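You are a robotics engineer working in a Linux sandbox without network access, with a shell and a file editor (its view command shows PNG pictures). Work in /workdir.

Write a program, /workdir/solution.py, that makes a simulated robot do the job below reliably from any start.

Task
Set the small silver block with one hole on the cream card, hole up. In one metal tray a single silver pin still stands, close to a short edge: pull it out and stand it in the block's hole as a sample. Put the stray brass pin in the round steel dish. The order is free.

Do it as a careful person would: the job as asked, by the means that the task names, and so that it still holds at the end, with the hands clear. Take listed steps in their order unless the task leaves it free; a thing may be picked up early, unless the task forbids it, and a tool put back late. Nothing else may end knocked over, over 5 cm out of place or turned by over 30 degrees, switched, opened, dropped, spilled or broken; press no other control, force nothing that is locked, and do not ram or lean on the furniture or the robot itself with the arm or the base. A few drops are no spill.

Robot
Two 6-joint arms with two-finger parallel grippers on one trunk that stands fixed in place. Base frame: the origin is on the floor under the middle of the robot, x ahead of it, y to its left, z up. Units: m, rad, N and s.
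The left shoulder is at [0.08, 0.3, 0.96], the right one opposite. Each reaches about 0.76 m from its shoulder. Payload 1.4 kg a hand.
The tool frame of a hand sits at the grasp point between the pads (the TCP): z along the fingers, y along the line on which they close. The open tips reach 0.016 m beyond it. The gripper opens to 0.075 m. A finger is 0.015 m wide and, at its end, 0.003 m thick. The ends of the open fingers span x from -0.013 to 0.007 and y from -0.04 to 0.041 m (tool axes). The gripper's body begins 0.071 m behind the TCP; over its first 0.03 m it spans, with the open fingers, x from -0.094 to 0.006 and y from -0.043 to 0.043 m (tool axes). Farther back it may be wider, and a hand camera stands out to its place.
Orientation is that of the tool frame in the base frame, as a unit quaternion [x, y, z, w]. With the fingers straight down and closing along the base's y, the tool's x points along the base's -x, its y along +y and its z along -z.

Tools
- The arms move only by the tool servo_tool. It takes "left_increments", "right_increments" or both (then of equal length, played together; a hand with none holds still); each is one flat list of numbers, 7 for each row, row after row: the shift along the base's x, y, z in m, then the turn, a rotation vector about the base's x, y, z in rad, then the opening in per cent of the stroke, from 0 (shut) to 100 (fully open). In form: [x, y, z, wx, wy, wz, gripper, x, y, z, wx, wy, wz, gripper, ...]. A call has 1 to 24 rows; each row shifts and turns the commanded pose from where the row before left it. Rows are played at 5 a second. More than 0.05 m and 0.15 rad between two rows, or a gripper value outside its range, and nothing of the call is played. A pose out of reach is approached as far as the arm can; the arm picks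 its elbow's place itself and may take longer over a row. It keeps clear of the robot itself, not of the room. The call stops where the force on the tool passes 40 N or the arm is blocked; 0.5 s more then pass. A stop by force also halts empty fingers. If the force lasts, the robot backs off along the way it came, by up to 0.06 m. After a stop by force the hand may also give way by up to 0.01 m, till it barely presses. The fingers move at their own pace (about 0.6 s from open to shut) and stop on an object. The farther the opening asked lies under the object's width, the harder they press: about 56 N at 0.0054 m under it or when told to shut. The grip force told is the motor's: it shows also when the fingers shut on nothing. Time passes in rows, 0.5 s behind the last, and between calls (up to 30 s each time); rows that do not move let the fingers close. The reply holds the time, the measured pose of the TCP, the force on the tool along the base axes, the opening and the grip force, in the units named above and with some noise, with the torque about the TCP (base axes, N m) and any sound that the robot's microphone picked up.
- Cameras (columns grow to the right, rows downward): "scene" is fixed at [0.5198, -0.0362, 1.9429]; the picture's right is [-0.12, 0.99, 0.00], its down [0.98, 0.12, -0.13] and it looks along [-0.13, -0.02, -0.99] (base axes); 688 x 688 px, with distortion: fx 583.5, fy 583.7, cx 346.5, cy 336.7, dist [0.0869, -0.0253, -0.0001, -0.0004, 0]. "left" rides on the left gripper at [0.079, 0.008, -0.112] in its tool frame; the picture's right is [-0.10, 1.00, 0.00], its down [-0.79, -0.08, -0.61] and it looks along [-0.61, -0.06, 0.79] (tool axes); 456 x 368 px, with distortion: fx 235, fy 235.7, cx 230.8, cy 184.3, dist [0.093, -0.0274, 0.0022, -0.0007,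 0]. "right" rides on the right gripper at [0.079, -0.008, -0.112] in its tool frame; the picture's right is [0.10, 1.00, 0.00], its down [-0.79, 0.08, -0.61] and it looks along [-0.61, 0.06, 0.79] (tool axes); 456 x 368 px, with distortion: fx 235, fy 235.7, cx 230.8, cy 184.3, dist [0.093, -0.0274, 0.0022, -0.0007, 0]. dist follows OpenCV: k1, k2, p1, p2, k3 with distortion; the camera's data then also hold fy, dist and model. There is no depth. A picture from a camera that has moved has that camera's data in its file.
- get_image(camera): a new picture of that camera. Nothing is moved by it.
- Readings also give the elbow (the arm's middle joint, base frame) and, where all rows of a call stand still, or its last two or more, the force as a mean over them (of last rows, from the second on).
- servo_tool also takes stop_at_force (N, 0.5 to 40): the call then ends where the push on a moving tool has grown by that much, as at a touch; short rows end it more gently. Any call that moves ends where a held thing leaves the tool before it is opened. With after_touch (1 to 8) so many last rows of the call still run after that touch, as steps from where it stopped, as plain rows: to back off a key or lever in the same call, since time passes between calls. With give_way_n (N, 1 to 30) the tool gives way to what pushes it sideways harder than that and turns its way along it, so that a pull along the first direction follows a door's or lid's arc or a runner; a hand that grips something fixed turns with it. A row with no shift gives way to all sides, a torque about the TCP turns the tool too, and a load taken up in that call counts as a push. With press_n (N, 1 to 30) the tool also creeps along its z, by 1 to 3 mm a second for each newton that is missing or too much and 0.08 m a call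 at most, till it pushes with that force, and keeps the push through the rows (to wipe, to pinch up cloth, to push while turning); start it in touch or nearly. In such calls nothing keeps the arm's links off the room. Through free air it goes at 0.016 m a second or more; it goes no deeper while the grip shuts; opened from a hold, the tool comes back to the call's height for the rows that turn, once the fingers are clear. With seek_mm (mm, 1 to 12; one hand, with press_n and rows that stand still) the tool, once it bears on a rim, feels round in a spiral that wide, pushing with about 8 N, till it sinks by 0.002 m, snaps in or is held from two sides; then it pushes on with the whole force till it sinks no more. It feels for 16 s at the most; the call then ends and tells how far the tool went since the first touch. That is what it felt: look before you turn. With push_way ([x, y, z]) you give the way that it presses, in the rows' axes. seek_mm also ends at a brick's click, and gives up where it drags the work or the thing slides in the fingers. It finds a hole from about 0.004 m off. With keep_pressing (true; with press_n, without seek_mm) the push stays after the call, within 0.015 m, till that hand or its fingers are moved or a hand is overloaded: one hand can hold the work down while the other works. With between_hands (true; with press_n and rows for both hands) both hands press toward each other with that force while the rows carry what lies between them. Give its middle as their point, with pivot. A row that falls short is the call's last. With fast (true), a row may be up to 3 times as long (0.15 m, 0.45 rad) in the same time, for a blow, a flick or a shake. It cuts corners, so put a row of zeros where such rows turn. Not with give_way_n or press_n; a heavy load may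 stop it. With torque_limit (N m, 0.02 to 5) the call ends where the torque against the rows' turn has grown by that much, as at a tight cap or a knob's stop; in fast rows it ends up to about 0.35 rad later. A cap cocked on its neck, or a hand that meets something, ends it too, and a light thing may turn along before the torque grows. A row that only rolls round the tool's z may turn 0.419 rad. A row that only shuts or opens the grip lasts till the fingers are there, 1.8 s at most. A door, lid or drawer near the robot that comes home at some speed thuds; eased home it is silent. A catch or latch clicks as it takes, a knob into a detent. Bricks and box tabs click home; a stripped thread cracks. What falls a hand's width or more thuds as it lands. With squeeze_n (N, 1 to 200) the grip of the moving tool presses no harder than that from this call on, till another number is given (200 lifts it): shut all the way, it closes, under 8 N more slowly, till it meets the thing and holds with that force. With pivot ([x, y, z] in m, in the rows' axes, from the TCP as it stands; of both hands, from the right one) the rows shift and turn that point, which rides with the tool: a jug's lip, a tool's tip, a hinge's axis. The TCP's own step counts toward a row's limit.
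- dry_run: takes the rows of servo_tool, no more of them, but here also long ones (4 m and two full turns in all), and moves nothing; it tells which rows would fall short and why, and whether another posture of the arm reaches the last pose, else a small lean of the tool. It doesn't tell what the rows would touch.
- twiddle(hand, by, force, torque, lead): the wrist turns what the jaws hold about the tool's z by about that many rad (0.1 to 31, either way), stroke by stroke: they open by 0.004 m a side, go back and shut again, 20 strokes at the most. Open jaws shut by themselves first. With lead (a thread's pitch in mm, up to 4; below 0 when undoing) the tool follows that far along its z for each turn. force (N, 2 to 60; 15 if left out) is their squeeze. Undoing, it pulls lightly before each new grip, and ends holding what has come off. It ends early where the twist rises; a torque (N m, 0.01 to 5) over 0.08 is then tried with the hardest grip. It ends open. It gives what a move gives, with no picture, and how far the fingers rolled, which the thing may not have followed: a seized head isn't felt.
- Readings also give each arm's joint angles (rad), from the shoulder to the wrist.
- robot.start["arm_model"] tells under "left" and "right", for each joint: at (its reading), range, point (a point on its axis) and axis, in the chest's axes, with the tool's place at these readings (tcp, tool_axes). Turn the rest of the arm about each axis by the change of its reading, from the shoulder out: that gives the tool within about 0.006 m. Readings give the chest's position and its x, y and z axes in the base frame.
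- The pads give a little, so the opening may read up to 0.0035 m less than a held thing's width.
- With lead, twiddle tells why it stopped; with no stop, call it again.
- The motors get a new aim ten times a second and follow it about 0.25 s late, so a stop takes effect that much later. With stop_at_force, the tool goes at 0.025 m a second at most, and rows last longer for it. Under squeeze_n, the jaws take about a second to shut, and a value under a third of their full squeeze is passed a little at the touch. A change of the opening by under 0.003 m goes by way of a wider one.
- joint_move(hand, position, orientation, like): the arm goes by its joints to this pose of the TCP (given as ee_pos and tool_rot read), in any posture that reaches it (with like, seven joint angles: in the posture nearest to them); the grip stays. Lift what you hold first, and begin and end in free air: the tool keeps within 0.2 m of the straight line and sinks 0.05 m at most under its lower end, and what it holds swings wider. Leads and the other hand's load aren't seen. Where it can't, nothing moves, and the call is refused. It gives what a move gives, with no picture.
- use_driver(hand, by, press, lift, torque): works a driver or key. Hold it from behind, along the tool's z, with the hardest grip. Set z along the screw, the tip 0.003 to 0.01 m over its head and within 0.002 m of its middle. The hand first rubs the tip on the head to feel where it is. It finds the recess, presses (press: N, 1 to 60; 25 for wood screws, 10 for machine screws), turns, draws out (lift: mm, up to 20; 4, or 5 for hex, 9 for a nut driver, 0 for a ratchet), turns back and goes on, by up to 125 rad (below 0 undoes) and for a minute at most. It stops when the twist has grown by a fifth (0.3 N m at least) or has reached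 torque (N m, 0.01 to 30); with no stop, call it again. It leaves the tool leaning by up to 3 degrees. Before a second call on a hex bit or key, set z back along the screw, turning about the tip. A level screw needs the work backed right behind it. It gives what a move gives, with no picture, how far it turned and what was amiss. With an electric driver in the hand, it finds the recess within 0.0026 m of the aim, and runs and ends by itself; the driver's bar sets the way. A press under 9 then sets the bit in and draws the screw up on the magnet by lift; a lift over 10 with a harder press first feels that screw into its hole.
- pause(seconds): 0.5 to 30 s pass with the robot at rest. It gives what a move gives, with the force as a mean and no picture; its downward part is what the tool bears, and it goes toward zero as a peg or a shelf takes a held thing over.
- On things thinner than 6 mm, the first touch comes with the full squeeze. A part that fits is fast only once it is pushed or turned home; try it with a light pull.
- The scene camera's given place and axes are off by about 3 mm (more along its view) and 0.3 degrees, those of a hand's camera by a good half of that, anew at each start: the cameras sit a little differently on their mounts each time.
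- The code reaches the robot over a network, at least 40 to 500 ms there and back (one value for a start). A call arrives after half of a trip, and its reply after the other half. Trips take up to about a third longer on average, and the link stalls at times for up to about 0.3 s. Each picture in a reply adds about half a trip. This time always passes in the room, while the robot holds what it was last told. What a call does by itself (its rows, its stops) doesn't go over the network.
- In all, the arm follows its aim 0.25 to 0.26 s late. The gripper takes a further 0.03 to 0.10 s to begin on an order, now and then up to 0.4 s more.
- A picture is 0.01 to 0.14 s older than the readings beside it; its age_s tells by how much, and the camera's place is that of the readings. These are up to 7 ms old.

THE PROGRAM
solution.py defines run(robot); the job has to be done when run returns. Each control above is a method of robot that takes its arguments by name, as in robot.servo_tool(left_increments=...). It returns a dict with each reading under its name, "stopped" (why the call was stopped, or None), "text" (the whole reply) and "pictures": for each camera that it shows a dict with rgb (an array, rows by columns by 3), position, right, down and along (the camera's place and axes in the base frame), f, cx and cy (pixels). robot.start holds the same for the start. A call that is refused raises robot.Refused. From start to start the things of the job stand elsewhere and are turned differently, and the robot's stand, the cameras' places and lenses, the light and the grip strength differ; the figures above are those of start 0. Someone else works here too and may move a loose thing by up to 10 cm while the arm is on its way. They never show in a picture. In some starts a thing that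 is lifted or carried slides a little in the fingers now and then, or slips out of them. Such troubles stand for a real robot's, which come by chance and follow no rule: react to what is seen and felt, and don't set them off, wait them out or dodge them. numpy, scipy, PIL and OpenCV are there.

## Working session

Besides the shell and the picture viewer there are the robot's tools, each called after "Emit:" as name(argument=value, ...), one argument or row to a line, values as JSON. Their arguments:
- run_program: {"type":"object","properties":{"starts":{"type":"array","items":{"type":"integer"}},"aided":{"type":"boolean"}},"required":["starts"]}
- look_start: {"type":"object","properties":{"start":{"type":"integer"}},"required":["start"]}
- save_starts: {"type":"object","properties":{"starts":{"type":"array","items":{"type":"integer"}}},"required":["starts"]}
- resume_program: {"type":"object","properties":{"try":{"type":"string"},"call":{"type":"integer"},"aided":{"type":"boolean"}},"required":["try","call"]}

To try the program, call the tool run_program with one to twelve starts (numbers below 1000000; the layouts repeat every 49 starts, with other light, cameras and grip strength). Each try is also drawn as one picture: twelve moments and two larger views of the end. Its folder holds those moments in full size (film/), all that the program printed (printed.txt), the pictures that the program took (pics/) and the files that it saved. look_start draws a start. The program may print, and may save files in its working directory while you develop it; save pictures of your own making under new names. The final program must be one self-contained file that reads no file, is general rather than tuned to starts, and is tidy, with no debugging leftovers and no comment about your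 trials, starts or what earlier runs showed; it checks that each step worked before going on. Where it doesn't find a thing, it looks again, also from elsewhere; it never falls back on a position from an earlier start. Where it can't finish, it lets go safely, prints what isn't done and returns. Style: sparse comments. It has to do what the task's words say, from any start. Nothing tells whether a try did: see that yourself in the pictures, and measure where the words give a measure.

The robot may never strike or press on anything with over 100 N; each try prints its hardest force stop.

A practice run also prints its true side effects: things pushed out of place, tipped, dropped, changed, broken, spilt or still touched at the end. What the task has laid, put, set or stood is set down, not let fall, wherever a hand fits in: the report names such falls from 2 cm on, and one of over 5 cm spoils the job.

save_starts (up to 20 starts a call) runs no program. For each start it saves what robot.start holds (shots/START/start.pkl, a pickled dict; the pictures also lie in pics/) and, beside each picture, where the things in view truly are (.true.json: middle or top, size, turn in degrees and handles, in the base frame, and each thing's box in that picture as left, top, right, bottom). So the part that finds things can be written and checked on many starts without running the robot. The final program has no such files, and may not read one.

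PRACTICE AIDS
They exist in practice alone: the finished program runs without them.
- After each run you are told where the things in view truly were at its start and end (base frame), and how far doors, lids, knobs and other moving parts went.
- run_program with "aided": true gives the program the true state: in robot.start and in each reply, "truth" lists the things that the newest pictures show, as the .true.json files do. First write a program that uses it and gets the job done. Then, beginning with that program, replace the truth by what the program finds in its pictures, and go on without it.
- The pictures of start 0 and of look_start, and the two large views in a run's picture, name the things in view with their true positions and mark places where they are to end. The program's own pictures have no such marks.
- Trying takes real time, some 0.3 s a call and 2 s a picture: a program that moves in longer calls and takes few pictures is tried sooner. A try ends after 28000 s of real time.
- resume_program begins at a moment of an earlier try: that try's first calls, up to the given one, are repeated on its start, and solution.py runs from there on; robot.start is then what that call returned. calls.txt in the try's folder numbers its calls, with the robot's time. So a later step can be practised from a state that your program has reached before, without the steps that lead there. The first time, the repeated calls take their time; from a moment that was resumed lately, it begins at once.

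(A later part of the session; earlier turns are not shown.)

View /workdir/tmp/m0.png

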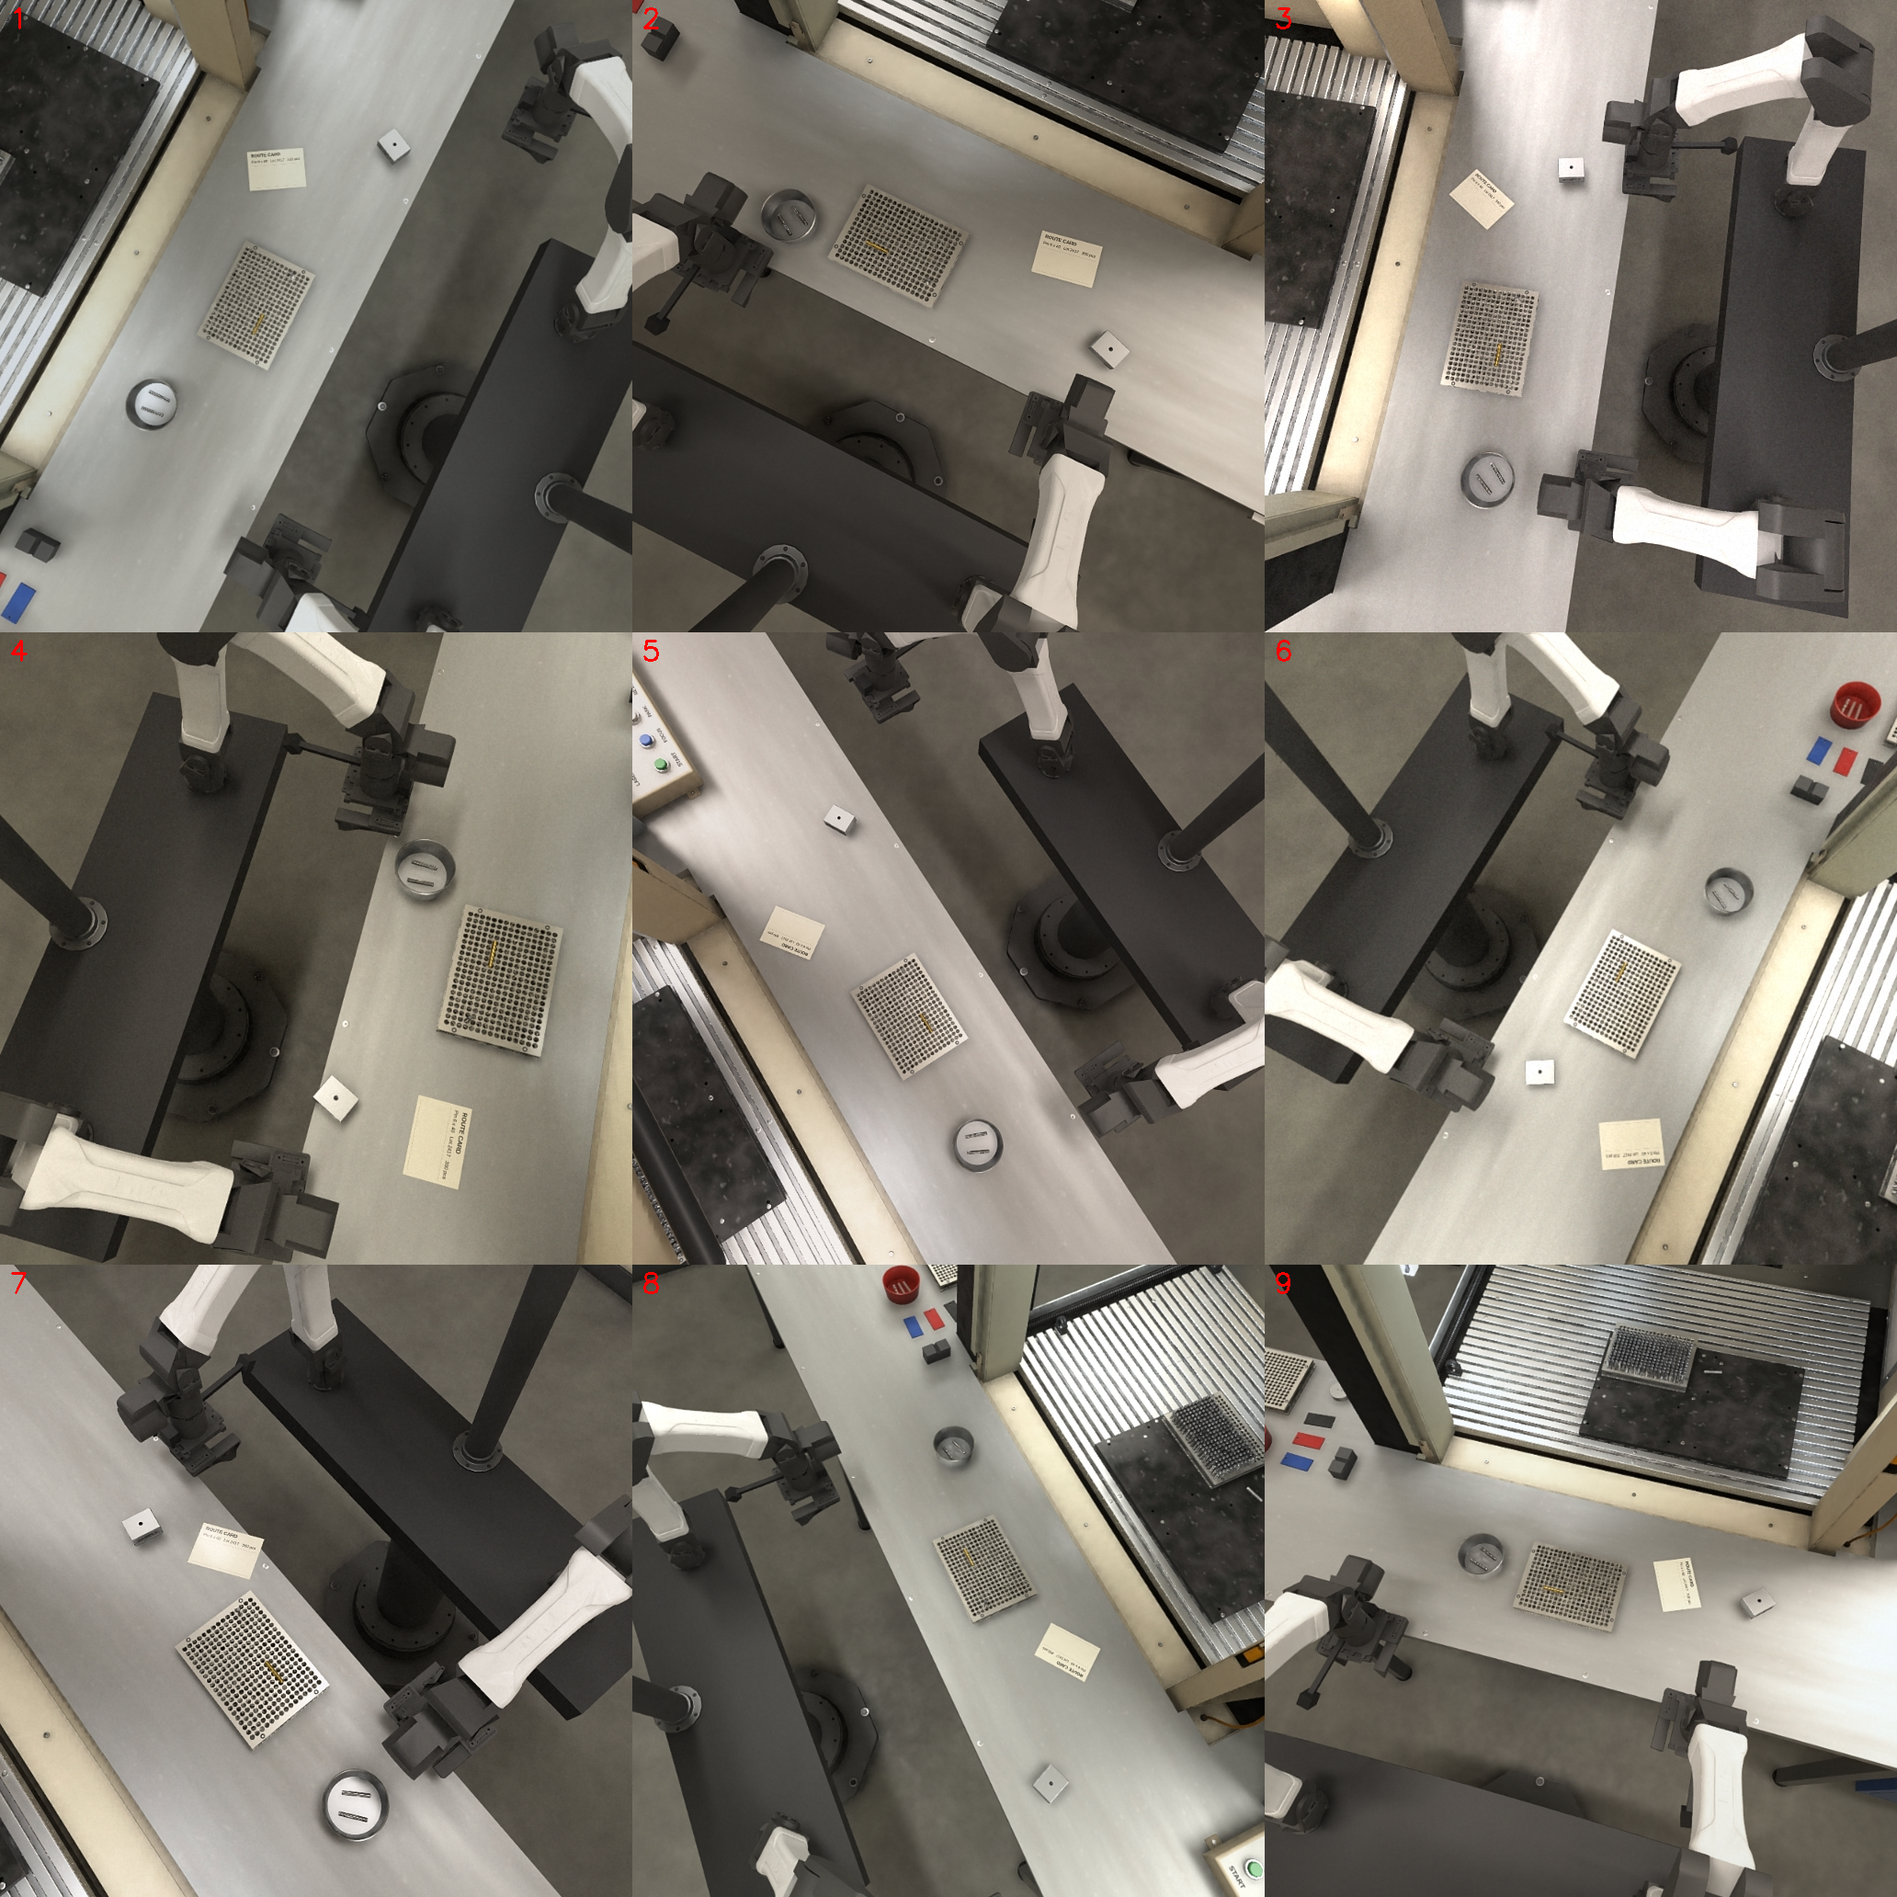

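View /workdir/tmp/m1.png

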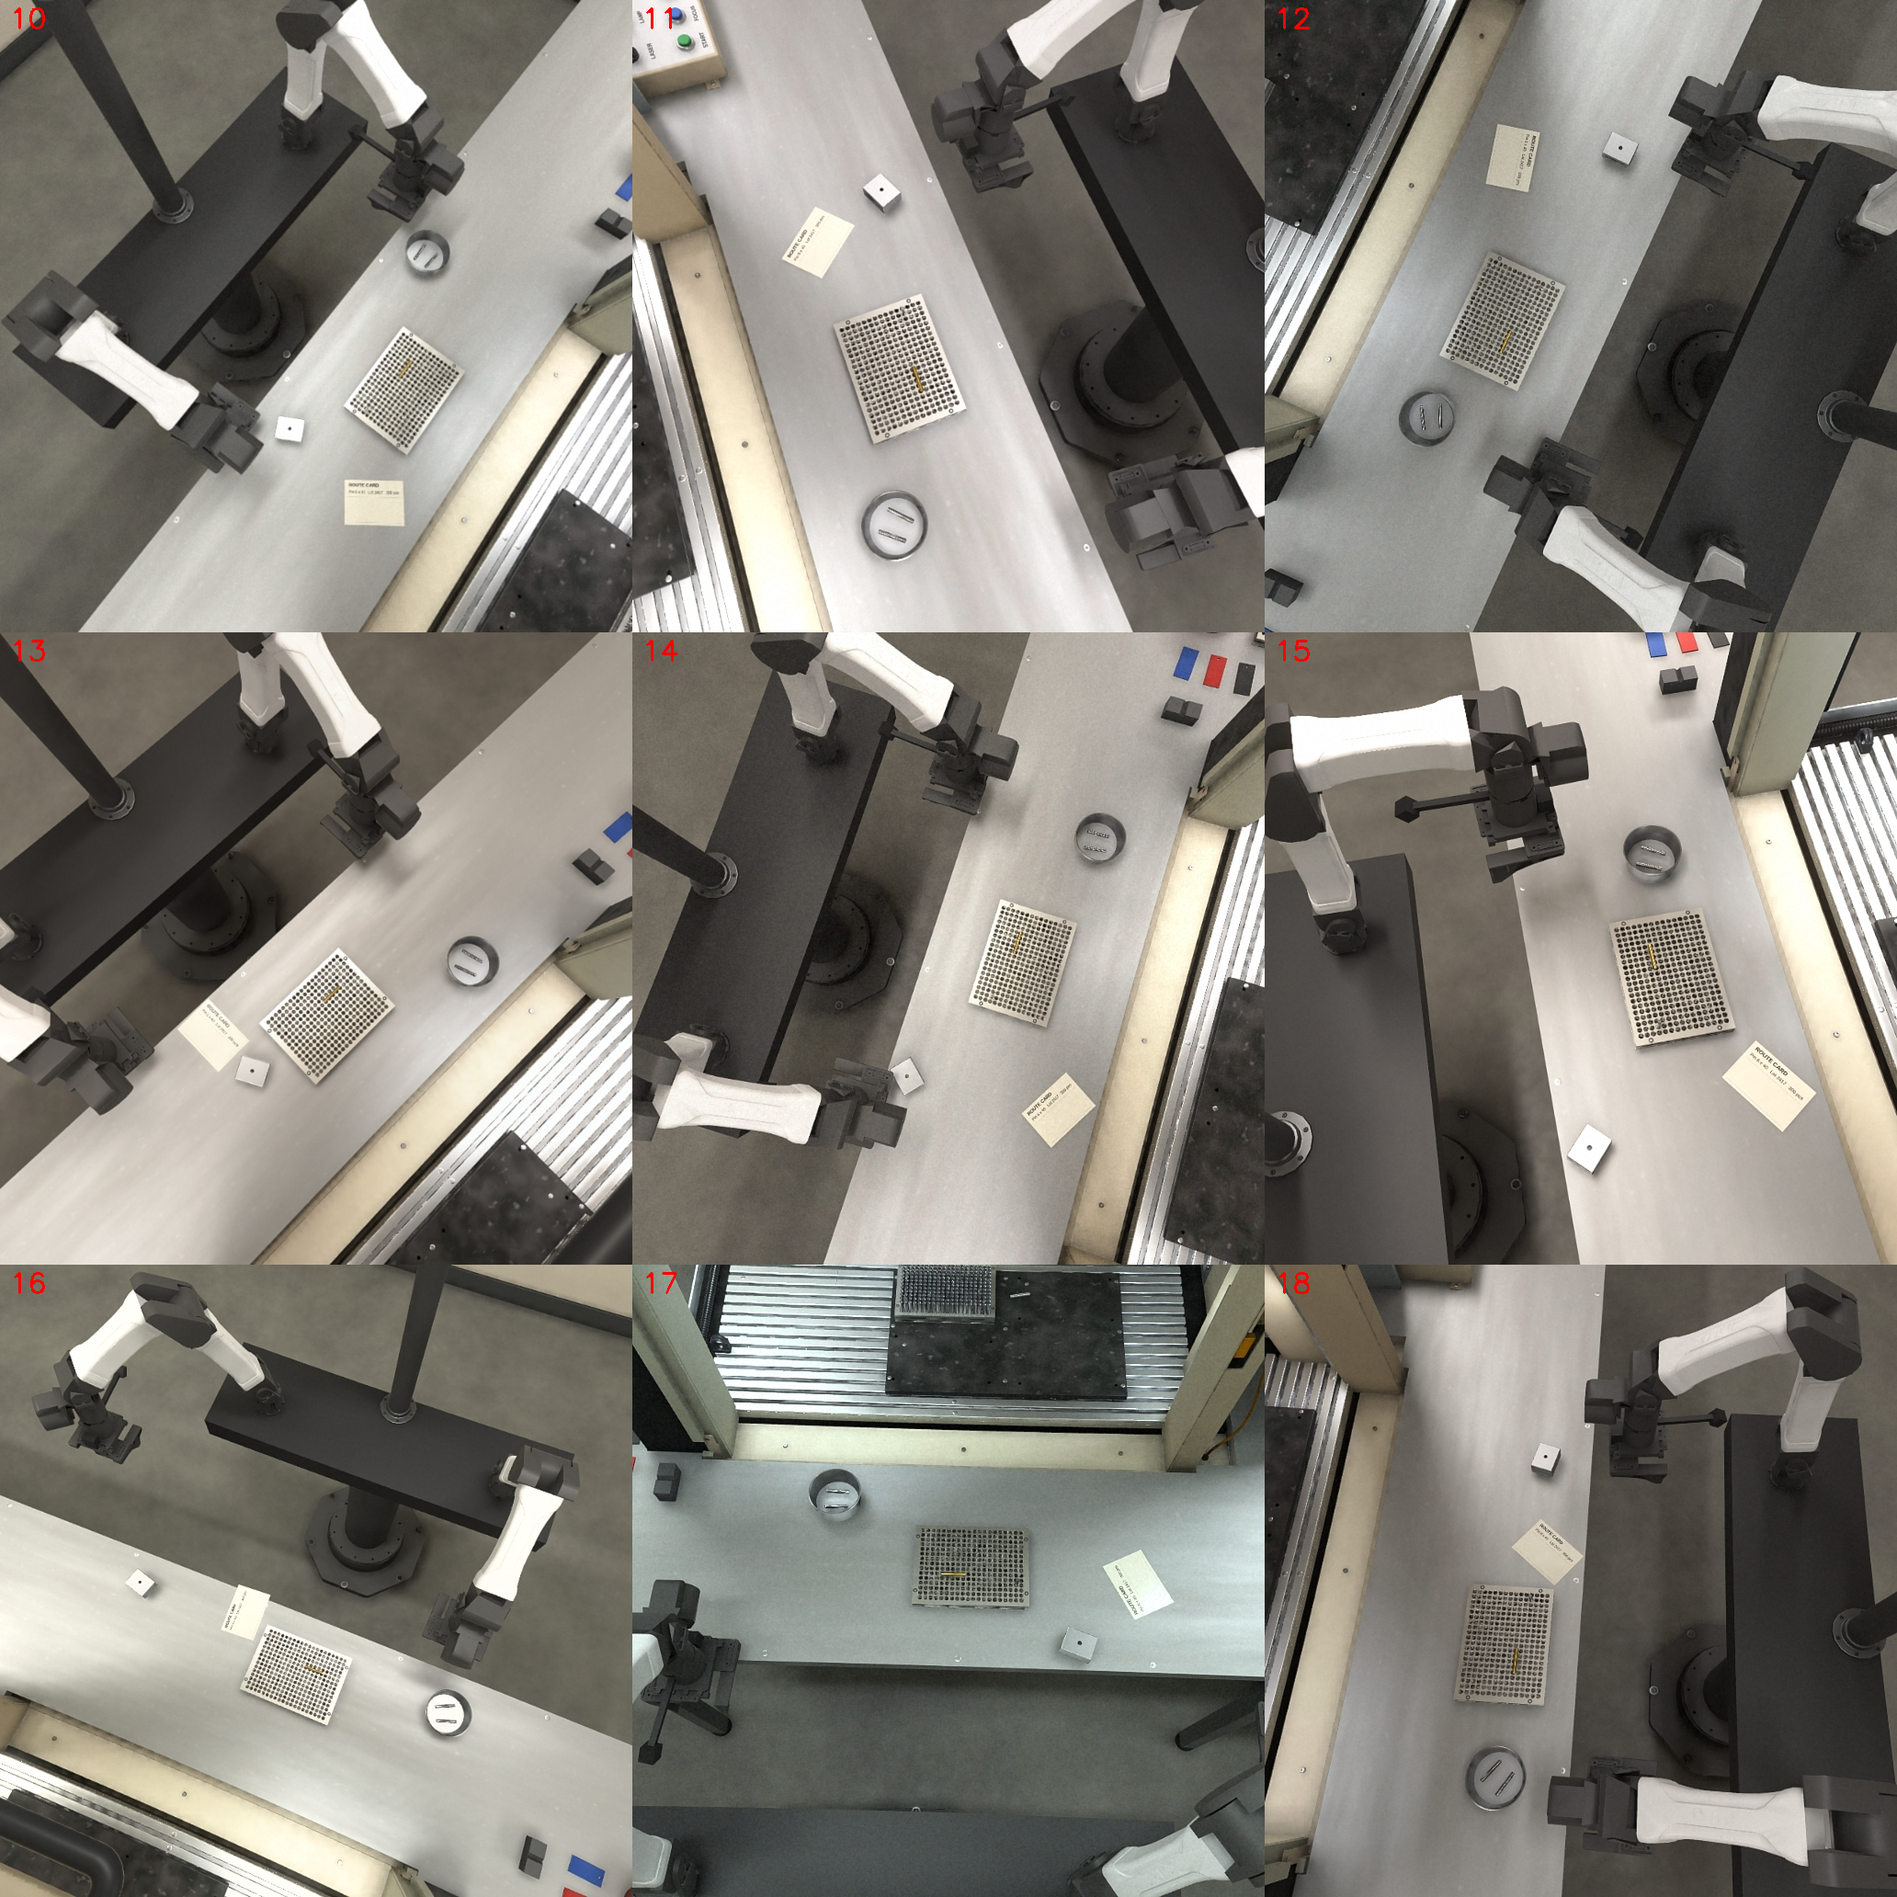

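Emit:
save_starts(
  starts=[20,21,22,23,24,25,26,27,28,29,30,31,32,33,34,35,36,37,38,39],
)

```text
shots/20: start.pkl, pics/000_scene.true.json, pics/000_right.true.json, pics/000_left.true.json
shots/21: start.pkl, pics/000_scene.true.json, pics/000_right.true.json, pics/000_left.true.json
shots/22: start.pkl, pics/000_scene.true.json, pics/000_right.true.json, pics/000_left.true.json
shots/23: start.pkl, pics/000_scene.true.json, pics/000_right.true.json, pics/000_left.true.json
shots/24: start.pkl, pics/000_scene.true.json, pics/000_right.true.json, pics/000_left.true.json
shots/25: start.pkl, pics/000_scene.true.json, pics/000_right.true.json, pics/000_left.true.json
shots/26: start.pkl, pics/000_scene.true.json, pics/000_right.true.json, pics/000_left.true.json
shots/27: start.pkl, pics/000_scene.true.json, pics/000_right.true.json, pics/000_left.true.json
shots/28: start.pkl, pics/000_scene.true.json, pics/000_right.true.json, pics/000_left.true.json
shots/29: start.pkl, pics/000_scene.true.json, pics/000_right.true.json, pics/000_left.true.json
shots/30: start.pkl, pics/000_scene.true.json, pics/000_right.true.json, pics/000_left.true.json
shots/31: start.pkl, pics/000_scene.true.json, pics/000_right.true.json, pics/000_left.true.json
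shots/32: start.pkl, pics/000_scene.true.json, pics/000_right.true.json, pics/000_left.true.json
shots/33: start.pkl, pics/000_scene.true.json, pics/000_right.true.json, pics/000_left.true.json
shots/34: start.pkl, pics/000_scene.true.json, pics/000_right.true.json, pics/000_left.true.json
shots/35: start.pkl, pics/000_scene.true.json, pics/000_right.true.json, pics/000_left.true.json
shots/36: start.pkl, pics/000_scene.true.json, pics/000_right.true.json, pics/000_left.true.json
shots/37: start.pkl, pics/000_scene.true.json, pics/000_right.true.json, pics/000_left.true.json
shots/38: start.pkl, pics/000_scene.true.json, pics/000_right.true.json, pics/000_left.true.json
shots/39: start.pkl, pics/000_scene.true.json, pics/000_right.true.json, pics/000_left.true.json
```

Emit:
save_starts(
  starts=[40,41,42,43,44,45,46,47,48,49,50,51,52,53,54,55,56,57,58,59],
)

```text
shots/40: start.pkl, pics/000_scene.true.json, pics/000_right.true.json, pics/000_left.true.json
shots/41: start.pkl, pics/000_scene.true.json, pics/000_right.true.json, pics/000_left.true.json
shots/42: start.pkl, pics/000_scene.true.json, pics/000_right.true.json, pics/000_left.true.json
shots/43: start.pkl, pics/000_scene.true.json, pics/000_right.true.json, pics/000_left.true.json
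shots/44: start.pkl, pics/000_scene.true.json, pics/000_right.true.json, pics/000_left.true.json
shots/45: start.pkl, pics/000_scene.true.json, pics/000_right.true.json, pics/000_left.true.json
shots/46: start.pkl, pics/000_scene.true.json, pics/000_right.true.json, pics/000_left.true.json
shots/47: start.pkl, pics/000_scene.true.json, pics/000_right.true.json, pics/000_left.true.json
shots/48: start.pkl, pics/000_scene.true.json, pics/000_right.true.json, pics/000_left.true.json
shots/49: start.pkl, pics/000_scene.true.json, pics/000_right.true.json, pics/000_left.true.json
shots/50: start.pkl, pics/000_scene.true.json, pics/000_right.true.json, pics/000_left.true.json
shots/51: start.pkl, pics/000_scene.true.json, pics/000_right.true.json, pics/000_left.true.json
shots/52: start.pkl, pics/000_scene.true.json, pics/000_right.true.json, pics/000_left.true.json
shots/53: start.pkl, pics/000_scene.true.json, pics/000_right.true.json, pics/000_left.true.json
shots/54: start.pkl, pics/000_scene.true.json, pics/000_right.true.json, pics/000_left.true.json
shots/55: start.pkl, pics/000_scene.true.json, pics/000_right.true.json, pics/000_left.true.json
shots/56: start.pkl, pics/000_scene.true.json, pics/000_right.true.json, pics/000_left.true.json
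shots/57: start.pkl, pics/000_scene.true.json, pics/000_right.true.json, pics/000_left.true.json
shots/58: start.pkl, pics/000_scene.true.json, pics/000_right.true.json, pics/000_left.true.json
shots/59: start.pkl, pics/000_scene.true.json, pics/000_right.true.json, pics/000_left.true.json
```

```bash
cd /workdir; python3 -c "
import json,pickle,numpy as np
for s in range(60):
    t={x['name']:x for x in json.load(open(f'shots/{s}/pics/000_scene.true.json'))['things']}
    d=pickle.load(open(f'shots/{s}/start.pkl','rb'))
    R=np.array([0.06,-0.3]);L=np.array([0.06,0.3])
    def g(n): return np.array(t[n]['centre'][:2]) if n in t else np.array([np.nan]*2)
    br=g('brass pin'); pin=br+[-0.015,-0.104]
    f=lambda p,S:'%6.3f %6.3f r%.2f'%(p[0],p[1],np.linalg.norm(p-S))
    print(s,'blk',f(g('sample stand'),R),'card',f(g('route card'),R),'pin',f(pin,R),'brass r%.2f'%np.linalg.norm(br-L),'dish',f(g('steel dish'),L),'z%.2f %.2f'%(d['right_ee_pos'][2],d['chest position'][2]),'x%.2f'%d['right_ee_pos'][0],np.round(g('marked pin')-pin,3) if np.abs(g('marked pin')-pin).max()>0.0015 else '')
"
```

```text
0 blk  0.615 -0.342 r0.56 card  0.484 -0.268 r0.43 pin  0.515 -0.116 r0.49 brass r0.56 dish  0.520  0.211 r0.47 z0.88 0.96 x0.31 
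1 blk  0.508 -0.438 r0.47 card  0.685 -0.305 r0.63 pin  0.565 -0.135 r0.53 brass r0.62 dish  0.679  0.177 r0.63 z0.89 0.96 x0.24 
2 blk  0.506 -0.316 r0.45 card  0.617 -0.192 r0.57 pin  0.473 -0.004 r0.51 brass r0.47 dish  0.468  0.252 r0.41 z0.89 0.96 x0.30 
3 blk  0.498 -0.278 r0.44 card  0.661 -0.197 r0.61 pin  0.554 -0.004 r0.58 brass r0.55 dish  0.544  0.309 r0.48 z0.88 0.96 x0.31 
4 blk  0.406 -0.155 r0.38 card  0.552 -0.170 r0.51 pin  0.554 -0.004 r0.58 brass r0.55 dish  0.446  0.202 r0.40 z0.88 0.96 x0.31 
5 blk  0.512 -0.411 r0.47 card  0.707 -0.266 r0.65 pin  0.565 -0.081 r0.55 brass r0.59 dish  0.616  0.254 r0.56 z0.89 0.96 x0.26 
6 blk  0.486 -0.245 r0.43 card  0.679 -0.275 r0.62 pin  0.515 -0.127 r0.49 brass r0.57 dish  0.637  0.207 r0.58 z0.88 0.96 x0.31 
7 blk  0.507 -0.226 r0.45 card  0.426 -0.112 r0.41 pin  0.476 -0.004 r0.51 brass r0.48 dish  0.518  0.313 r0.46 z0.88 0.96 x0.31 
8 blk  0.523 -0.423 r0.48 card  0.671 -0.229 r0.62 pin  0.565 -0.081 r0.55 brass r0.59 dish  0.665  0.271 r0.61 z0.89 0.96 x0.27 
9 blk  0.608 -0.380 r0.55 card  0.611 -0.227 r0.56 pin  0.515 -0.105 r0.50 brass r0.56 dish  0.561  0.153 r0.52 z0.88 0.96 x0.31 
10 blk  0.456 -0.219 r0.40 card  0.653 -0.226 r0.60 pin  0.545 -0.104 r0.52 brass r0.58 dish  0.459  0.218 r0.41 z0.88 0.96 x0.31 
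11 blk  0.527 -0.307 r0.47 card  0.651 -0.266 r0.59 pin  0.565 -0.094 r0.55 brass r0.60 dish  0.678  0.191 r0.63 z0.88 0.96 x0.30 
12 blk  0.493 -0.249 r0.44 card  0.655 -0.163 r0.61 pin  0.515  0.022 r0.56 brass r0.50 dish  0.591  0.291 r0.53 z0.88 0.96 x0.31 
13 blk  0.530 -0.149 r0.49 card  0.436 -0.159 r0.40 pin  0.515 -0.065 r0.51 brass r0.54 dish  0.659  0.254 r0.60 z0.88 0.96 x0.30 
14 blk  0.417 -0.235 r0.36 card  0.683 -0.210 r0.63 pin  0.515 -0.061 r0.51 brass r0.54 dish  0.614  0.266 r0.56 z0.88 0.96 x0.31 
15 blk  0.368 -0.099 r0.37 card  0.627 -0.058 r0.62 pin  0.494  0.046 r0.56 brass r0.47 dish  0.547  0.319 r0.49 z1.03 0.96 x0.24 
16 blk  0.600 -0.364 r0.54 card  0.573 -0.133 r0.54 pin  0.619 -0.054 r0.61 brass r0.63 dish  0.613  0.329 r0.55 z0.89 0.96 x0.29 
17 blk  0.418 -0.292 r0.36 card  0.531 -0.397 r0.48 pin  0.515 -0.192 r0.47 brass r0.61 dish  0.672  0.119 r0.64 z0.89 0.96 x0.23 
18 blk  0.514 -0.275 r0.45 card  0.497 -0.100 r0.48 pin  0.515 -0.004 r0.54 brass r0.51 dish  0.539  0.276 r0.48 z0.88 0.96 x0.31 
19 blk  0.441 -0.498 r0.43 card  0.644 -0.285 r0.58 pin  0.515 -0.182 r0.47 brass r0.60 dish  0.528  0.157 r0.49 z0.89 0.96 x0.21 
20 blk  0.415 -0.284 r0.36 card  0.608 -0.168 r0.56 pin  0.515  0.023 r0.56 brass r0.50 dish  0.636  0.353 r0.58 z0.89 0.96 x0.31 
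21 blk  0.448 -0.266 r0.39 card  0.462 -0.057 r0.47 pin  0.455  0.046 r0.53 brass r0.44 dish  0.546  0.351 r0.49 z0.88 0.96 x0.31 
22 blk  0.536 -0.191 r0.49 card  0.428 -0.148 r0.40 pin  0.466 -0.004 r0.50 brass r0.47 dish  0.510  0.272 r0.45 z0.88 0.96 x0.30 
23 blk  0.501 -0.299 r0.44 card  0.648 -0.223 r0.59 pin  0.565 -0.004 r0.59 brass r0.56 dish  0.650  0.255 r0.59 z0.88 0.96 x0.31 
24 blk  0.518 -0.223 r0.46 card  0.667 -0.313 r0.61 pin  0.615 -0.132 r0.58 brass r0.66 dish  0.589  0.185 r0.54 z0.88 0.96 x0.40 
25 blk  0.569 -0.244 r0.51 card  0.692 -0.199 r0.64 pin  0.515 -0.096 r0.50 brass r0.55 dish  0.575  0.226 r0.52 z0.88 0.96 x0.31 
26 blk  0.397 -0.176 r0.36 card  0.533 -0.286 r0.47 pin  0.465 -0.080 r0.46 brass r0.50 dish  0.528  0.273 r0.47 z1.03 0.96 x0.24 
27 blk  0.527 -0.171 r0.48 card  0.671 -0.202 r0.62 pin  0.515 -0.037 r0.53 brass r0.52 dish  0.619  0.330 r0.56 z0.88 0.96 x0.31 
28 blk  0.410 -0.130 r0.39 card  0.534 -0.099 r0.51 pin  0.454 -0.004 r0.49 brass r0.46 dish  0.556  0.310 r0.50 z0.88 0.96 x0.31 
29 blk  0.632 -0.322 r0.57 card  0.679 -0.215 r0.62 pin  0.515 -0.125 r0.49 brass r0.57 dish  0.605  0.237 r0.55 z0.88 0.96 x0.31 
30 blk  0.581 -0.446 r0.54 card  0.632 -0.335 r0.57 pin  0.515 -0.160 r0.48 brass r0.59 dish  0.424  0.147 r0.39 z0.89 0.96 x0.23 
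31 blk  0.531 -0.385 r0.48 card  0.627 -0.186 r0.58 pin  0.515 -0.065 r0.51 brass r0.54 dish  0.574  0.214 r0.52 z0.89 0.96 x0.27 
32 blk  0.557 -0.320 r0.50 card  0.650 -0.166 r0.61 pin  0.465 -0.047 r0.48 brass r0.49 dish  0.604  0.252 r0.55 z1.03 0.96 x0.25 
33 blk  0.515 -0.440 r0.48 card  0.508 -0.286 r0.45 pin  0.465 -0.141 r0.44 brass r0.54 dish  0.428  0.240 r0.37 z1.03 0.96 x0.24 
34 blk  0.602 -0.487 r0.57 card  0.580 -0.328 r0.52 pin  0.515 -0.200 r0.47 brass r0.61 dish  0.676  0.101 r0.65 z0.89 0.96 x0.22 
35 blk  0.572 -0.281 r0.51 card  0.638 -0.176 r0.59 pin  0.565 -0.069 r0.56 brass r0.58 dish  0.605  0.286 r0.55 z0.88 0.96 x0.31 
36 blk  0.505 -0.431 r0.46 card  0.543 -0.191 r0.50 pin  0.515 -0.093 r0.50 brass r0.55 dish  0.587  0.183 r0.54 z0.89 0.96 x0.25 
37 blk  0.446 -0.324 r0.39 card  0.463 -0.200 r0.42 pin  0.515 -0.020 r0.53 brass r0.52 dish  0.546  0.296 r0.49 z0.89 0.96 x0.29 
38 blk  0.479 -0.158 r0.44 card  0.595 -0.142 r0.56 pin  0.448 -0.054 r0.46 brass r0.47 dish  0.487  0.240 r0.43 z0.88 0.96 x0.31 
39 blk  0.659 -0.314 r0.60 card  0.683 -0.192 r0.63 pin  0.565 -0.086 r0.55 brass r0.59 dish  0.547  0.164 r0.51 z0.88 0.96 x0.31 
40 blk  0.530 -0.075 r0.52 card  0.559 -0.158 r0.52 pin  0.478 -0.004 r0.51 brass r0.48 dish  0.528  0.329 r0.47 z0.88 0.96 x0.31 
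41 blk  0.458 -0.201 r0.41 card  0.712 -0.148 r0.67 pin  0.565 -0.066 r0.56 brass r0.58 dish  0.678  0.235 r0.62 z0.88 0.96 x0.31 
42 blk  0.437 -0.132 r0.41 card  0.613 -0.203 r0.56 pin  0.515 -0.048 r0.52 brass r0.53 dish  0.465  0.309 r0.41 z0.89 0.96 x0.31 
43 blk  0.502 -0.340 r0.44 card  0.530 -0.165 r0.49 pin  0.501 -0.054 r0.50 brass r0.52 dish  0.511  0.290 r0.45 z1.03 0.96 x0.24 
44 blk  0.414 -0.282 r0.35 card  0.605 -0.161 r0.56 pin  0.515 -0.059 r0.51 brass r0.53 dish  0.537  0.255 r0.48 z0.89 0.96 x0.29 
45 blk  0.405 -0.249 r0.35 card  0.574 -0.198 r0.52 pin  0.515 -0.055 r0.52 brass r0.53 dish  0.615  0.324 r0.56 z0.89 0.96 x0.30 
46 blk  0.647 -0.298 r0.59 card  0.465 -0.219 r0.41 pin  0.515 -0.120 r0.49 brass r0.57 dish  0.436  0.129 r0.41 z0.88 0.96 x0.31 
47 blk  0.508 -0.335 r0.45 card  0.617 -0.221 r0.56 pin  0.515 -0.036 r0.53 brass r0.52 dish  0.538  0.261 r0.48 z0.88 0.96 x0.31 
48 blk  0.513 -0.279 r0.45 card  0.687 -0.145 r0.65 pin  0.565 -0.034 r0.57 brass r0.57 dish  0.642  0.303 r0.58 z0.88 0.96 x0.31 
49 blk  0.615 -0.342 r0.56 card  0.484 -0.268 r0.43 pin  0.515 -0.116 r0.49 brass r0.56 dish  0.520  0.211 r0.47 z0.88 0.96 x0.31 
50 blk  0.508 -0.438 r0.47 card  0.685 -0.305 r0.63 pin  0.565 -0.135 r0.53 brass r0.62 dish  0.679  0.177 r0.63 z0.89 0.96 x0.24 
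51 blk  0.506 -0.316 r0.45 card  0.617 -0.192 r0.57 pin  0.473 -0.004 r0.51 brass r0.47 dish  0.468  0.252 r0.41 z0.89 0.96 x0.30 
52 blk  0.498 -0.278 r0.44 card  0.661 -0.197 r0.61 pin  0.554 -0.004 r0.58 brass r0.55 dish  0.544  0.309 r0.48 z0.88 0.96 x0.31 
53 blk  0.406 -0.155 r0.38 card  0.552 -0.170 r0.51 pin  0.554 -0.004 r0.58 brass r0.55 dish  0.446  0.202 r0.40 z0.88 0.96 x0.31 
54 blk  0.512 -0.411 r0.47 card  0.707 -0.266 r0.65 pin  0.565 -0.081 r0.55 brass r0.59 dish  0.616  0.254 r0.56 z0.89 0.96 x0.26 
55 blk  0.486 -0.245 r0.43 card  0.679 -0.275 r0.62 pin  0.515 -0.127 r0.49 brass r0.57 dish  0.637  0.207 r0.58 z0.88 0.96 x0.31 
56 blk  0.507 -0.226 r0.45 card  0.426 -0.112 r0.41 pin  0.476 -0.004 r0.51 brass r0.48 dish  0.518  0.313 r0.46 z0.88 0.96 x0.31 
57 blk  0.523 -0.423 r0.48 card  0.671 -0.229 r0.62 pin  0.565 -0.081 r0.55 brass r0.59 dish  0.665  0.271 r0.61 z0.89 0.96 x0.27 
58 blk  0.608 -0.380 r0.55 card  0.611 -0.227 r0.56 pin  0.515 -0.105 r0.50 brass r0.56 dish  0.561  0.153 r0.52 z0.88 0.96 x0.31 
59 blk  0.456 -0.219 r0.40 card  0.653 -0.226 r0.60 pin  0.545 -0.104 r0.52 brass r0.58 dish  0.459  0.218 r0.41 z0.88 0.96 x0.31 
```

```bash
cd /workdir; cat > tmp/kin.py <<'E'
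import numpy as np, pickle
from scipy.spatial.transform import Rotation as Rot
def rv(v): return Rot.from_rotvec(v).as_matrix()
def tool(yaw,tilt): return rv([0,0,yaw])@rv([0,-tilt,0])@np.diag([-1.,1,-1])
def ik(p,R,side=-1):
    base=np.array([0.06,0.3*side,0.96])
    W=p+R@np.array([-0.0427,0,-0.167])-base
    az=np.arctan2(W[1],W[0]); A=rv([0,0,az]); Rl=A.T@R; z=Rl[:,2]
    pitch=np.arctan2(z[0],z[2]); 
    if pitch<0: pitch+=2*np.pi
    lat=np.arcsin(z[1])
    r=np.hypot(W[0],W[1])-0.02-0.074*np.sin(pitch); h=W[2]-0.074*np.cos(pitch)
    d=np.hypot(r,h); a,b=0.264,0.2522
    c=np.clip((d*d-a*a-b*b)/(2*a*b),-1,1); e=np.arccos(c)
    q2=np.arctan2(r,h)-np.arctan2(b*np.sin(e),a+b*np.cos(e)); q3=e+0.24
    q4=pitch-q2-q3
    x5=np.array([np.cos(pitch),0,-np.sin(pitch)])
    roll=np.arctan2(np.cross(x5,Rl[:,0])@z,x5@Rl[:,0])
    return d,np.array([az,q2,q3,q4,lat,roll])
if __name__=='__main__':
    print(ik(np.array([0.3067,-0.3022,0.8844]),tool(0,0)))
    print('max radius from j1 axis, d<=0.505, z=0.915')
    tl=list(range(-60,61,10))
    print('    ',' '.join('%5d'%t for t in tl))
    for yaw in range(0,181,15):
        row=[]
        for t in tl:
            best=0
            for r in np.arange(0.3,0.8,0.003):
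                d,q=ik(np.array([0.06+r,-0.3,0.915]),tool(np.radians(yaw),np.radians(t)))
                if d<=0.505 and abs(q[3])<1.5 and abs(q[4])<1.5 and abs(q[5])<2.02: best=r
            row.append(best)
        print('%4d'%yaw,' '.join('%5.3f'%r for r in row))
E
python3 tmp/kin.py
```

```text
(np.float64(0.3161297605726019), array([-0.00760179,  0.13769208,  2.06403827,  0.9398623 ,  0.        ,
       -0.00760179]))
max radius from j1 axis, d<=0.505, z=0.915
       -60   -50   -40   -30   -20   -10     0    10    20    30    40    50    60
   0 0.000 0.000 0.000 0.000 0.300 0.375 0.438 0.483 0.525 0.573 0.618 0.660 0.699
  15 0.000 0.000 0.000 0.000 0.306 0.378 0.441 0.483 0.525 0.570 0.612 0.654 0.693
  30 0.000 0.000 0.000 0.000 0.321 0.387 0.444 0.483 0.519 0.561 0.600 0.639 0.672
  45 0.000 0.000 0.000 0.000 0.348 0.402 0.450 0.483 0.513 0.546 0.576 0.609 0.639
  60 0.000 0.000 0.000 0.333 0.384 0.426 0.459 0.483 0.504 0.525 0.546 0.567 0.591
  75 0.000 0.000 0.354 0.396 0.426 0.450 0.468 0.483 0.492 0.501 0.510 0.516 0.522
  90 0.369 0.426 0.450 0.465 0.474 0.477 0.480 0.480 0.474 0.468 0.453 0.420 0.000
 105 0.528 0.528 0.525 0.519 0.513 0.504 0.492 0.471 0.447 0.411 0.000 0.000 0.000
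 120 0.567 0.597 0.579 0.564 0.546 0.525 0.501 0.000 0.000 0.000 0.000 0.000 0.000
 135 0.309 0.318 0.312 0.000 0.000 0.000 0.000 0.000 0.000 0.000 0.000 0.000 0.000
 150 0.000 0.000 0.000 0.000 0.000 0.000 0.000 0.000 0.000 0.000 0.000 0.000 0.000
 165 0.000 0.000 0.000 0.000 0.000 0.000 0.000 0.000 0.000 0.000 0.000 0.000 0.000
 180 0.000 0.000 0.000 0.000 0.000 0.000 0.000 0.000 0.000 0.000 0.000 0.000 0.000
```

```bash
cd /workdir; cat > solution.py <<'E'
import numpy as np, pickle, time
from scipy.spatial.transform import Rotation as Rot
def rv(v): return Rot.from_rotvec(v).as_matrix()
def tool(yaw,tilt): return rv([0,0,np.radians(yaw)])@rv([0,-np.radians(tilt),0])@np.diag([-1.,1,-1])
LOG=[]
def run(robot):
    np.set_printoptions(precision=4,suppress=True,linewidth=200)
    st={'r':robot.start}
    T={t['name']:t for t in robot.start['truth']} if isinstance(robot.start['truth'],list) else None
    print(type(robot.start['truth']), str(robot.start['truth'])[:600])
    cmd={h:[np.array(robot.start[h+'_ee_pos']),Rot.from_quat(robot.start[h+'_tool_rot']).as_matrix()] for h in('left','right')}
    def move(h,p,R,g=100,step=0.03,**kw):
        p=np.array(p,float)
        d=p-cmd[h][0]; w=Rot.from_matrix(R@cmd[h][1].T).as_rotvec()
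        n=int(max(1,np.ceil(np.linalg.norm(d)/step),np.ceil(np.linalg.norm(w)/0.12)))
        t0=time.time()
        r=robot.servo_tool(**{h+'_increments':[float(x) for x in list(np.r_[d/n,w/n,g])*n]},**kw)
        cmd[h]=[p,R]; st['r']=r
        e=Rot.from_matrix(Rot.from_quat(r[h+'_tool_rot']).as_matrix()@R.T).as_rotvec()
        print(h,'t',r['time'],'cmd',p,'err mm',(np.array(r[h+'_ee_pos'])-p)*1e3,'deg',np.degrees(e).round(2),'F',r[h+'_wrist_force'],r['stopped'],list(r['pictures']),round(time.time()-t0,2))
        LOG.append(('move',h,p,R,r))
        return r
    def pic(c):
        r=robot.get_image(camera=c); LOG.append(('pic',c,r)); return r
    pin=np.array([0.515,-0.116,0.943])
    r=move('right',cmd['right'][0]+[0,0,0.14],cmd['right'][1]); print(r['text']); print(r.keys())
    move('left',cmd['left'][0]+[0,0,0.14],cmd['left'][1])
    move('right',pin+[-0.03,0,0.08],tool(20,10)); r=pic('right'); print(r['text']); print(r.keys())
    move('right',pin+[-0.0,0,0.05],tool(20,30)); pic('right')
    move('right',pin+[-0.0,0,0.03],tool(20,30),40); pic('right')
    move('left',pin+[-0.02,0.12,0.06],tool(-70,30)); pic('left')
    move('right',pin+[-0.0,0,0.03],tool(20,30),0); pic('right'); pic('left'); pic('scene')
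    for ax in range(3):
        for s in [1]*6+[-1]*8+[1]*2:
            move('right',cmd['right'][0]+np.eye(3)[ax]*0.001*s,tool(20,30),0)
    blk=np.array([0.615,-0.342,0.924])
    move('right',blk+[-0.05,0,0.08],tool(0,20)); pic('right')
    move('right',blk+[-0.0,0,0.04],tool(30,40)); pic('right')
    move('left',[0.52,0.211,0.99],tool(-10,20)); pic('left')
    pickle.dump(LOG,open('log.pkl','wb'))
E
```

```text
(no output)
```

Emit:
run_program(
  starts=[0],
  aided=true,
)

```text
start 0: the program ran to its end; ended at 72 s after 68 calls; force stops 0; side effects: none; picture: runs/004_start0/film.png
truly, at the start (base frame, m): sample stand middle [0.615, -0.342, 0.912], turned -55.0 degrees; route card middle [0.484, -0.268, 0.9], turned -165.0 degrees; sample stand hole top [0.615, -0.342, 0.904], turned -55.0 degrees; brass pin middle [0.53, -0.012, 0.922], turned 0.0 degrees; steel dish middle [0.52, 0.211, 0.918], turned 27.0 degrees; oily pin middle [0.514, 0.224, 0.907], turned 119.0 degrees; oily pin middle [0.527, 0.198, 0.907], turned 114.0 degrees; outfeed pin tray middle [0.55, -0.042, 0.909], turned -90.0 degrees; vee block middle [0.69, 0.488, 0.914], turned -90.0 degrees
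truly, at the end (base frame, m): sample stand middle [0.615, -0.342, 0.912], turned -55.0 degrees; route card middle [0.484, -0.268, 0.9], turned -165.0 degrees; sample stand hole top [0.615, -0.342, 0.904], turned -55.0 degrees; brass pin middle [0.53, -0.012, 0.922], turned 0.0 degrees; steel dish middle [0.52, 0.211, 0.918], turned 27.0 degrees; oily pin middle [0.514, 0.224, 0.907], turned 119.0 degrees; oily pin middle [0.527, 0.198, 0.907], turned 114.0 degrees; outfeed pin tray middle [0.55, -0.042, 0.909], turned -90.0 degrees; orange switch cable middle [0.813, -0.504, 1.069]; vee block middle [0.69, 0.488, 0.914], turned -90.0 degrees; aluminium tag middle [0.675, 0.588, 0.901], turned -93.0 degrees; aluminium tag middle [0.73, 0.588, 0.901], turned -89.0 degrees
truly, parts that move: laser switch turns from 0 (shut) to 90 (open) degrees: 90 at the start, 90 to 90 on the way, 90 at the end; start button slides from 0 (shut) to 4 (open) mm: -0 at the start, -0 to -0 on the way, -0 at the end
4.34 -7.05] F [2.4, 0.7, 0.9] None [] 0.54
right t 47.6 cmd [ 0.515 -0.116  0.973] err mm [-67.4 -69.3  -2.3] deg [ 1.47  4.35 -6.91] F [0.5, 0.7, -0.7] None [] 0.51
right t 48.6 cmd [ 0.515 -0.116  0.974] err mm [-67.3 -69.5  -3.3] deg [ 1.47  4.35 -6.91] F [1.2, -0.7, -0.2] None [] 0.51
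right t 49.6 cmd [ 0.515 -0.116  0.975] err mm [-67.4 -69.3  -4.2] deg [ 1.47  4.35 -6.91] F [0.8, -0.6, -1.1] None [] 0.51
right t 50.6 cmd [ 0.515 -0.116  0.976] err mm [-67.5 -69.4  -5.1] deg [ 1.34  4.44 -6.94] F [-2.1, -0.3, -2.4] None [] 0.5
right t 51.6 cmd [ 0.515 -0.116  0.977] err mm [-67.4 -69.3  -5.1] deg [ 1.34  4.44 -6.94] F [-1.7, -0.6, -2.2] None [] 0.89
right t 52.6 cmd [ 0.515 -0.116  0.978] err mm [-67.3 -68.6  -4.7] deg [ 1.47  4.35 -6.91] F [-2.3, 0.8, -1.9] None [] 0.49
right t 53.5 cmd [ 0.515 -0.116  0.979] err mm [-68.1 -69.3  -6. ] deg [ 1.32  4.55 -6.93] F [-1.2, -1.3, -2.1] None [] 0.49
right t 54.5 cmd [ 0.515 -0.116  0.978] err mm [-68.1 -69.   -5. ] deg [ 1.32  4.55 -6.93] F [-0.1, -0.5, -0.6] None [] 0.5
right t 55.5 cmd [ 0.515 -0.116  0.977] err mm [-68.  -69.3  -4. ] deg [ 1.32  4.55 -6.93] F [1.2, -0.1, -0.9] None [] 0.49
right t 56.5 cmd [ 0.515 -0.116  0.976] err mm [-68. -69.  -3.] deg [ 1.34  4.44 -6.94] F [1.4, 0.2, -0.4] None [] 0.47
right t 57.5 cmd [ 0.515 -0.116  0.975] err mm [-68.  -69.2  -2. ] deg [ 1.34  4.44 -6.94] F [0.4, -0.4, -0.5] None [] 0.91
right t 58.5 cmd [ 0.515 -0.116  0.974] err mm [-67.4 -69.1  -0.8] deg [ 1.47  4.35 -6.91] F [1.6, 0.3, 0.1] None [] 0.48
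right t 59.5 cmd [ 0.515 -0.116  0.973] err mm [-66.9 -69.4  -0.7] deg [ 1.41  4.23 -7.06] F [2.7, 0.8, 1.3] None [] 0.52
right t 60.5 cmd [ 0.515 -0.116  0.972] err mm [-66.7 -68.7  -0.5] deg [ 1.51  4.13 -6.92] F [3.0, 0.0, 1.2] None [] 0.48
right t 61.5 cmd [ 0.515 -0.116  0.971] err mm [-67.6 -68.8  -0.9] deg [ 1.47  4.35 -6.91] F [4.4, 1.2, 0.6] None [] 0.49
right t 62.5 cmd [ 0.515 -0.116  0.972] err mm [-67.6 -69.   -1.9] deg [ 1.47  4.35 -6.91] F [2.5, 1.1, 0.8] None [] 0.56
right t 63.5 cmd [ 0.515 -0.116  0.973] err mm [-67.6 -69.1  -2.9] deg [ 1.47  4.35 -6.91] F [2.2, 0.7, 0.8] None [] 1.0
right t 65.8 cmd [ 0.565 -0.342  1.004] err mm [-66.3 -67.6   1.2] deg [ 1.86  2.94 -7.24] F [-10.0, 2.6, -5.8] None [] 1.15
right t 68.3 cmd [ 0.615 -0.342  0.964] err mm [-67.  -69.3  -0.7] deg [ 1.47  5.22 -6.22] F [4.0, -1.5, 3.1] None [] 1.05
left t 71.3 cmd [0.52  0.211 0.99 ] err mm [-5.3  5.5  1.1] deg [-0.32  0.75  0.96] F [-6.0, 0.6, -1.5] None [] 1.31
```

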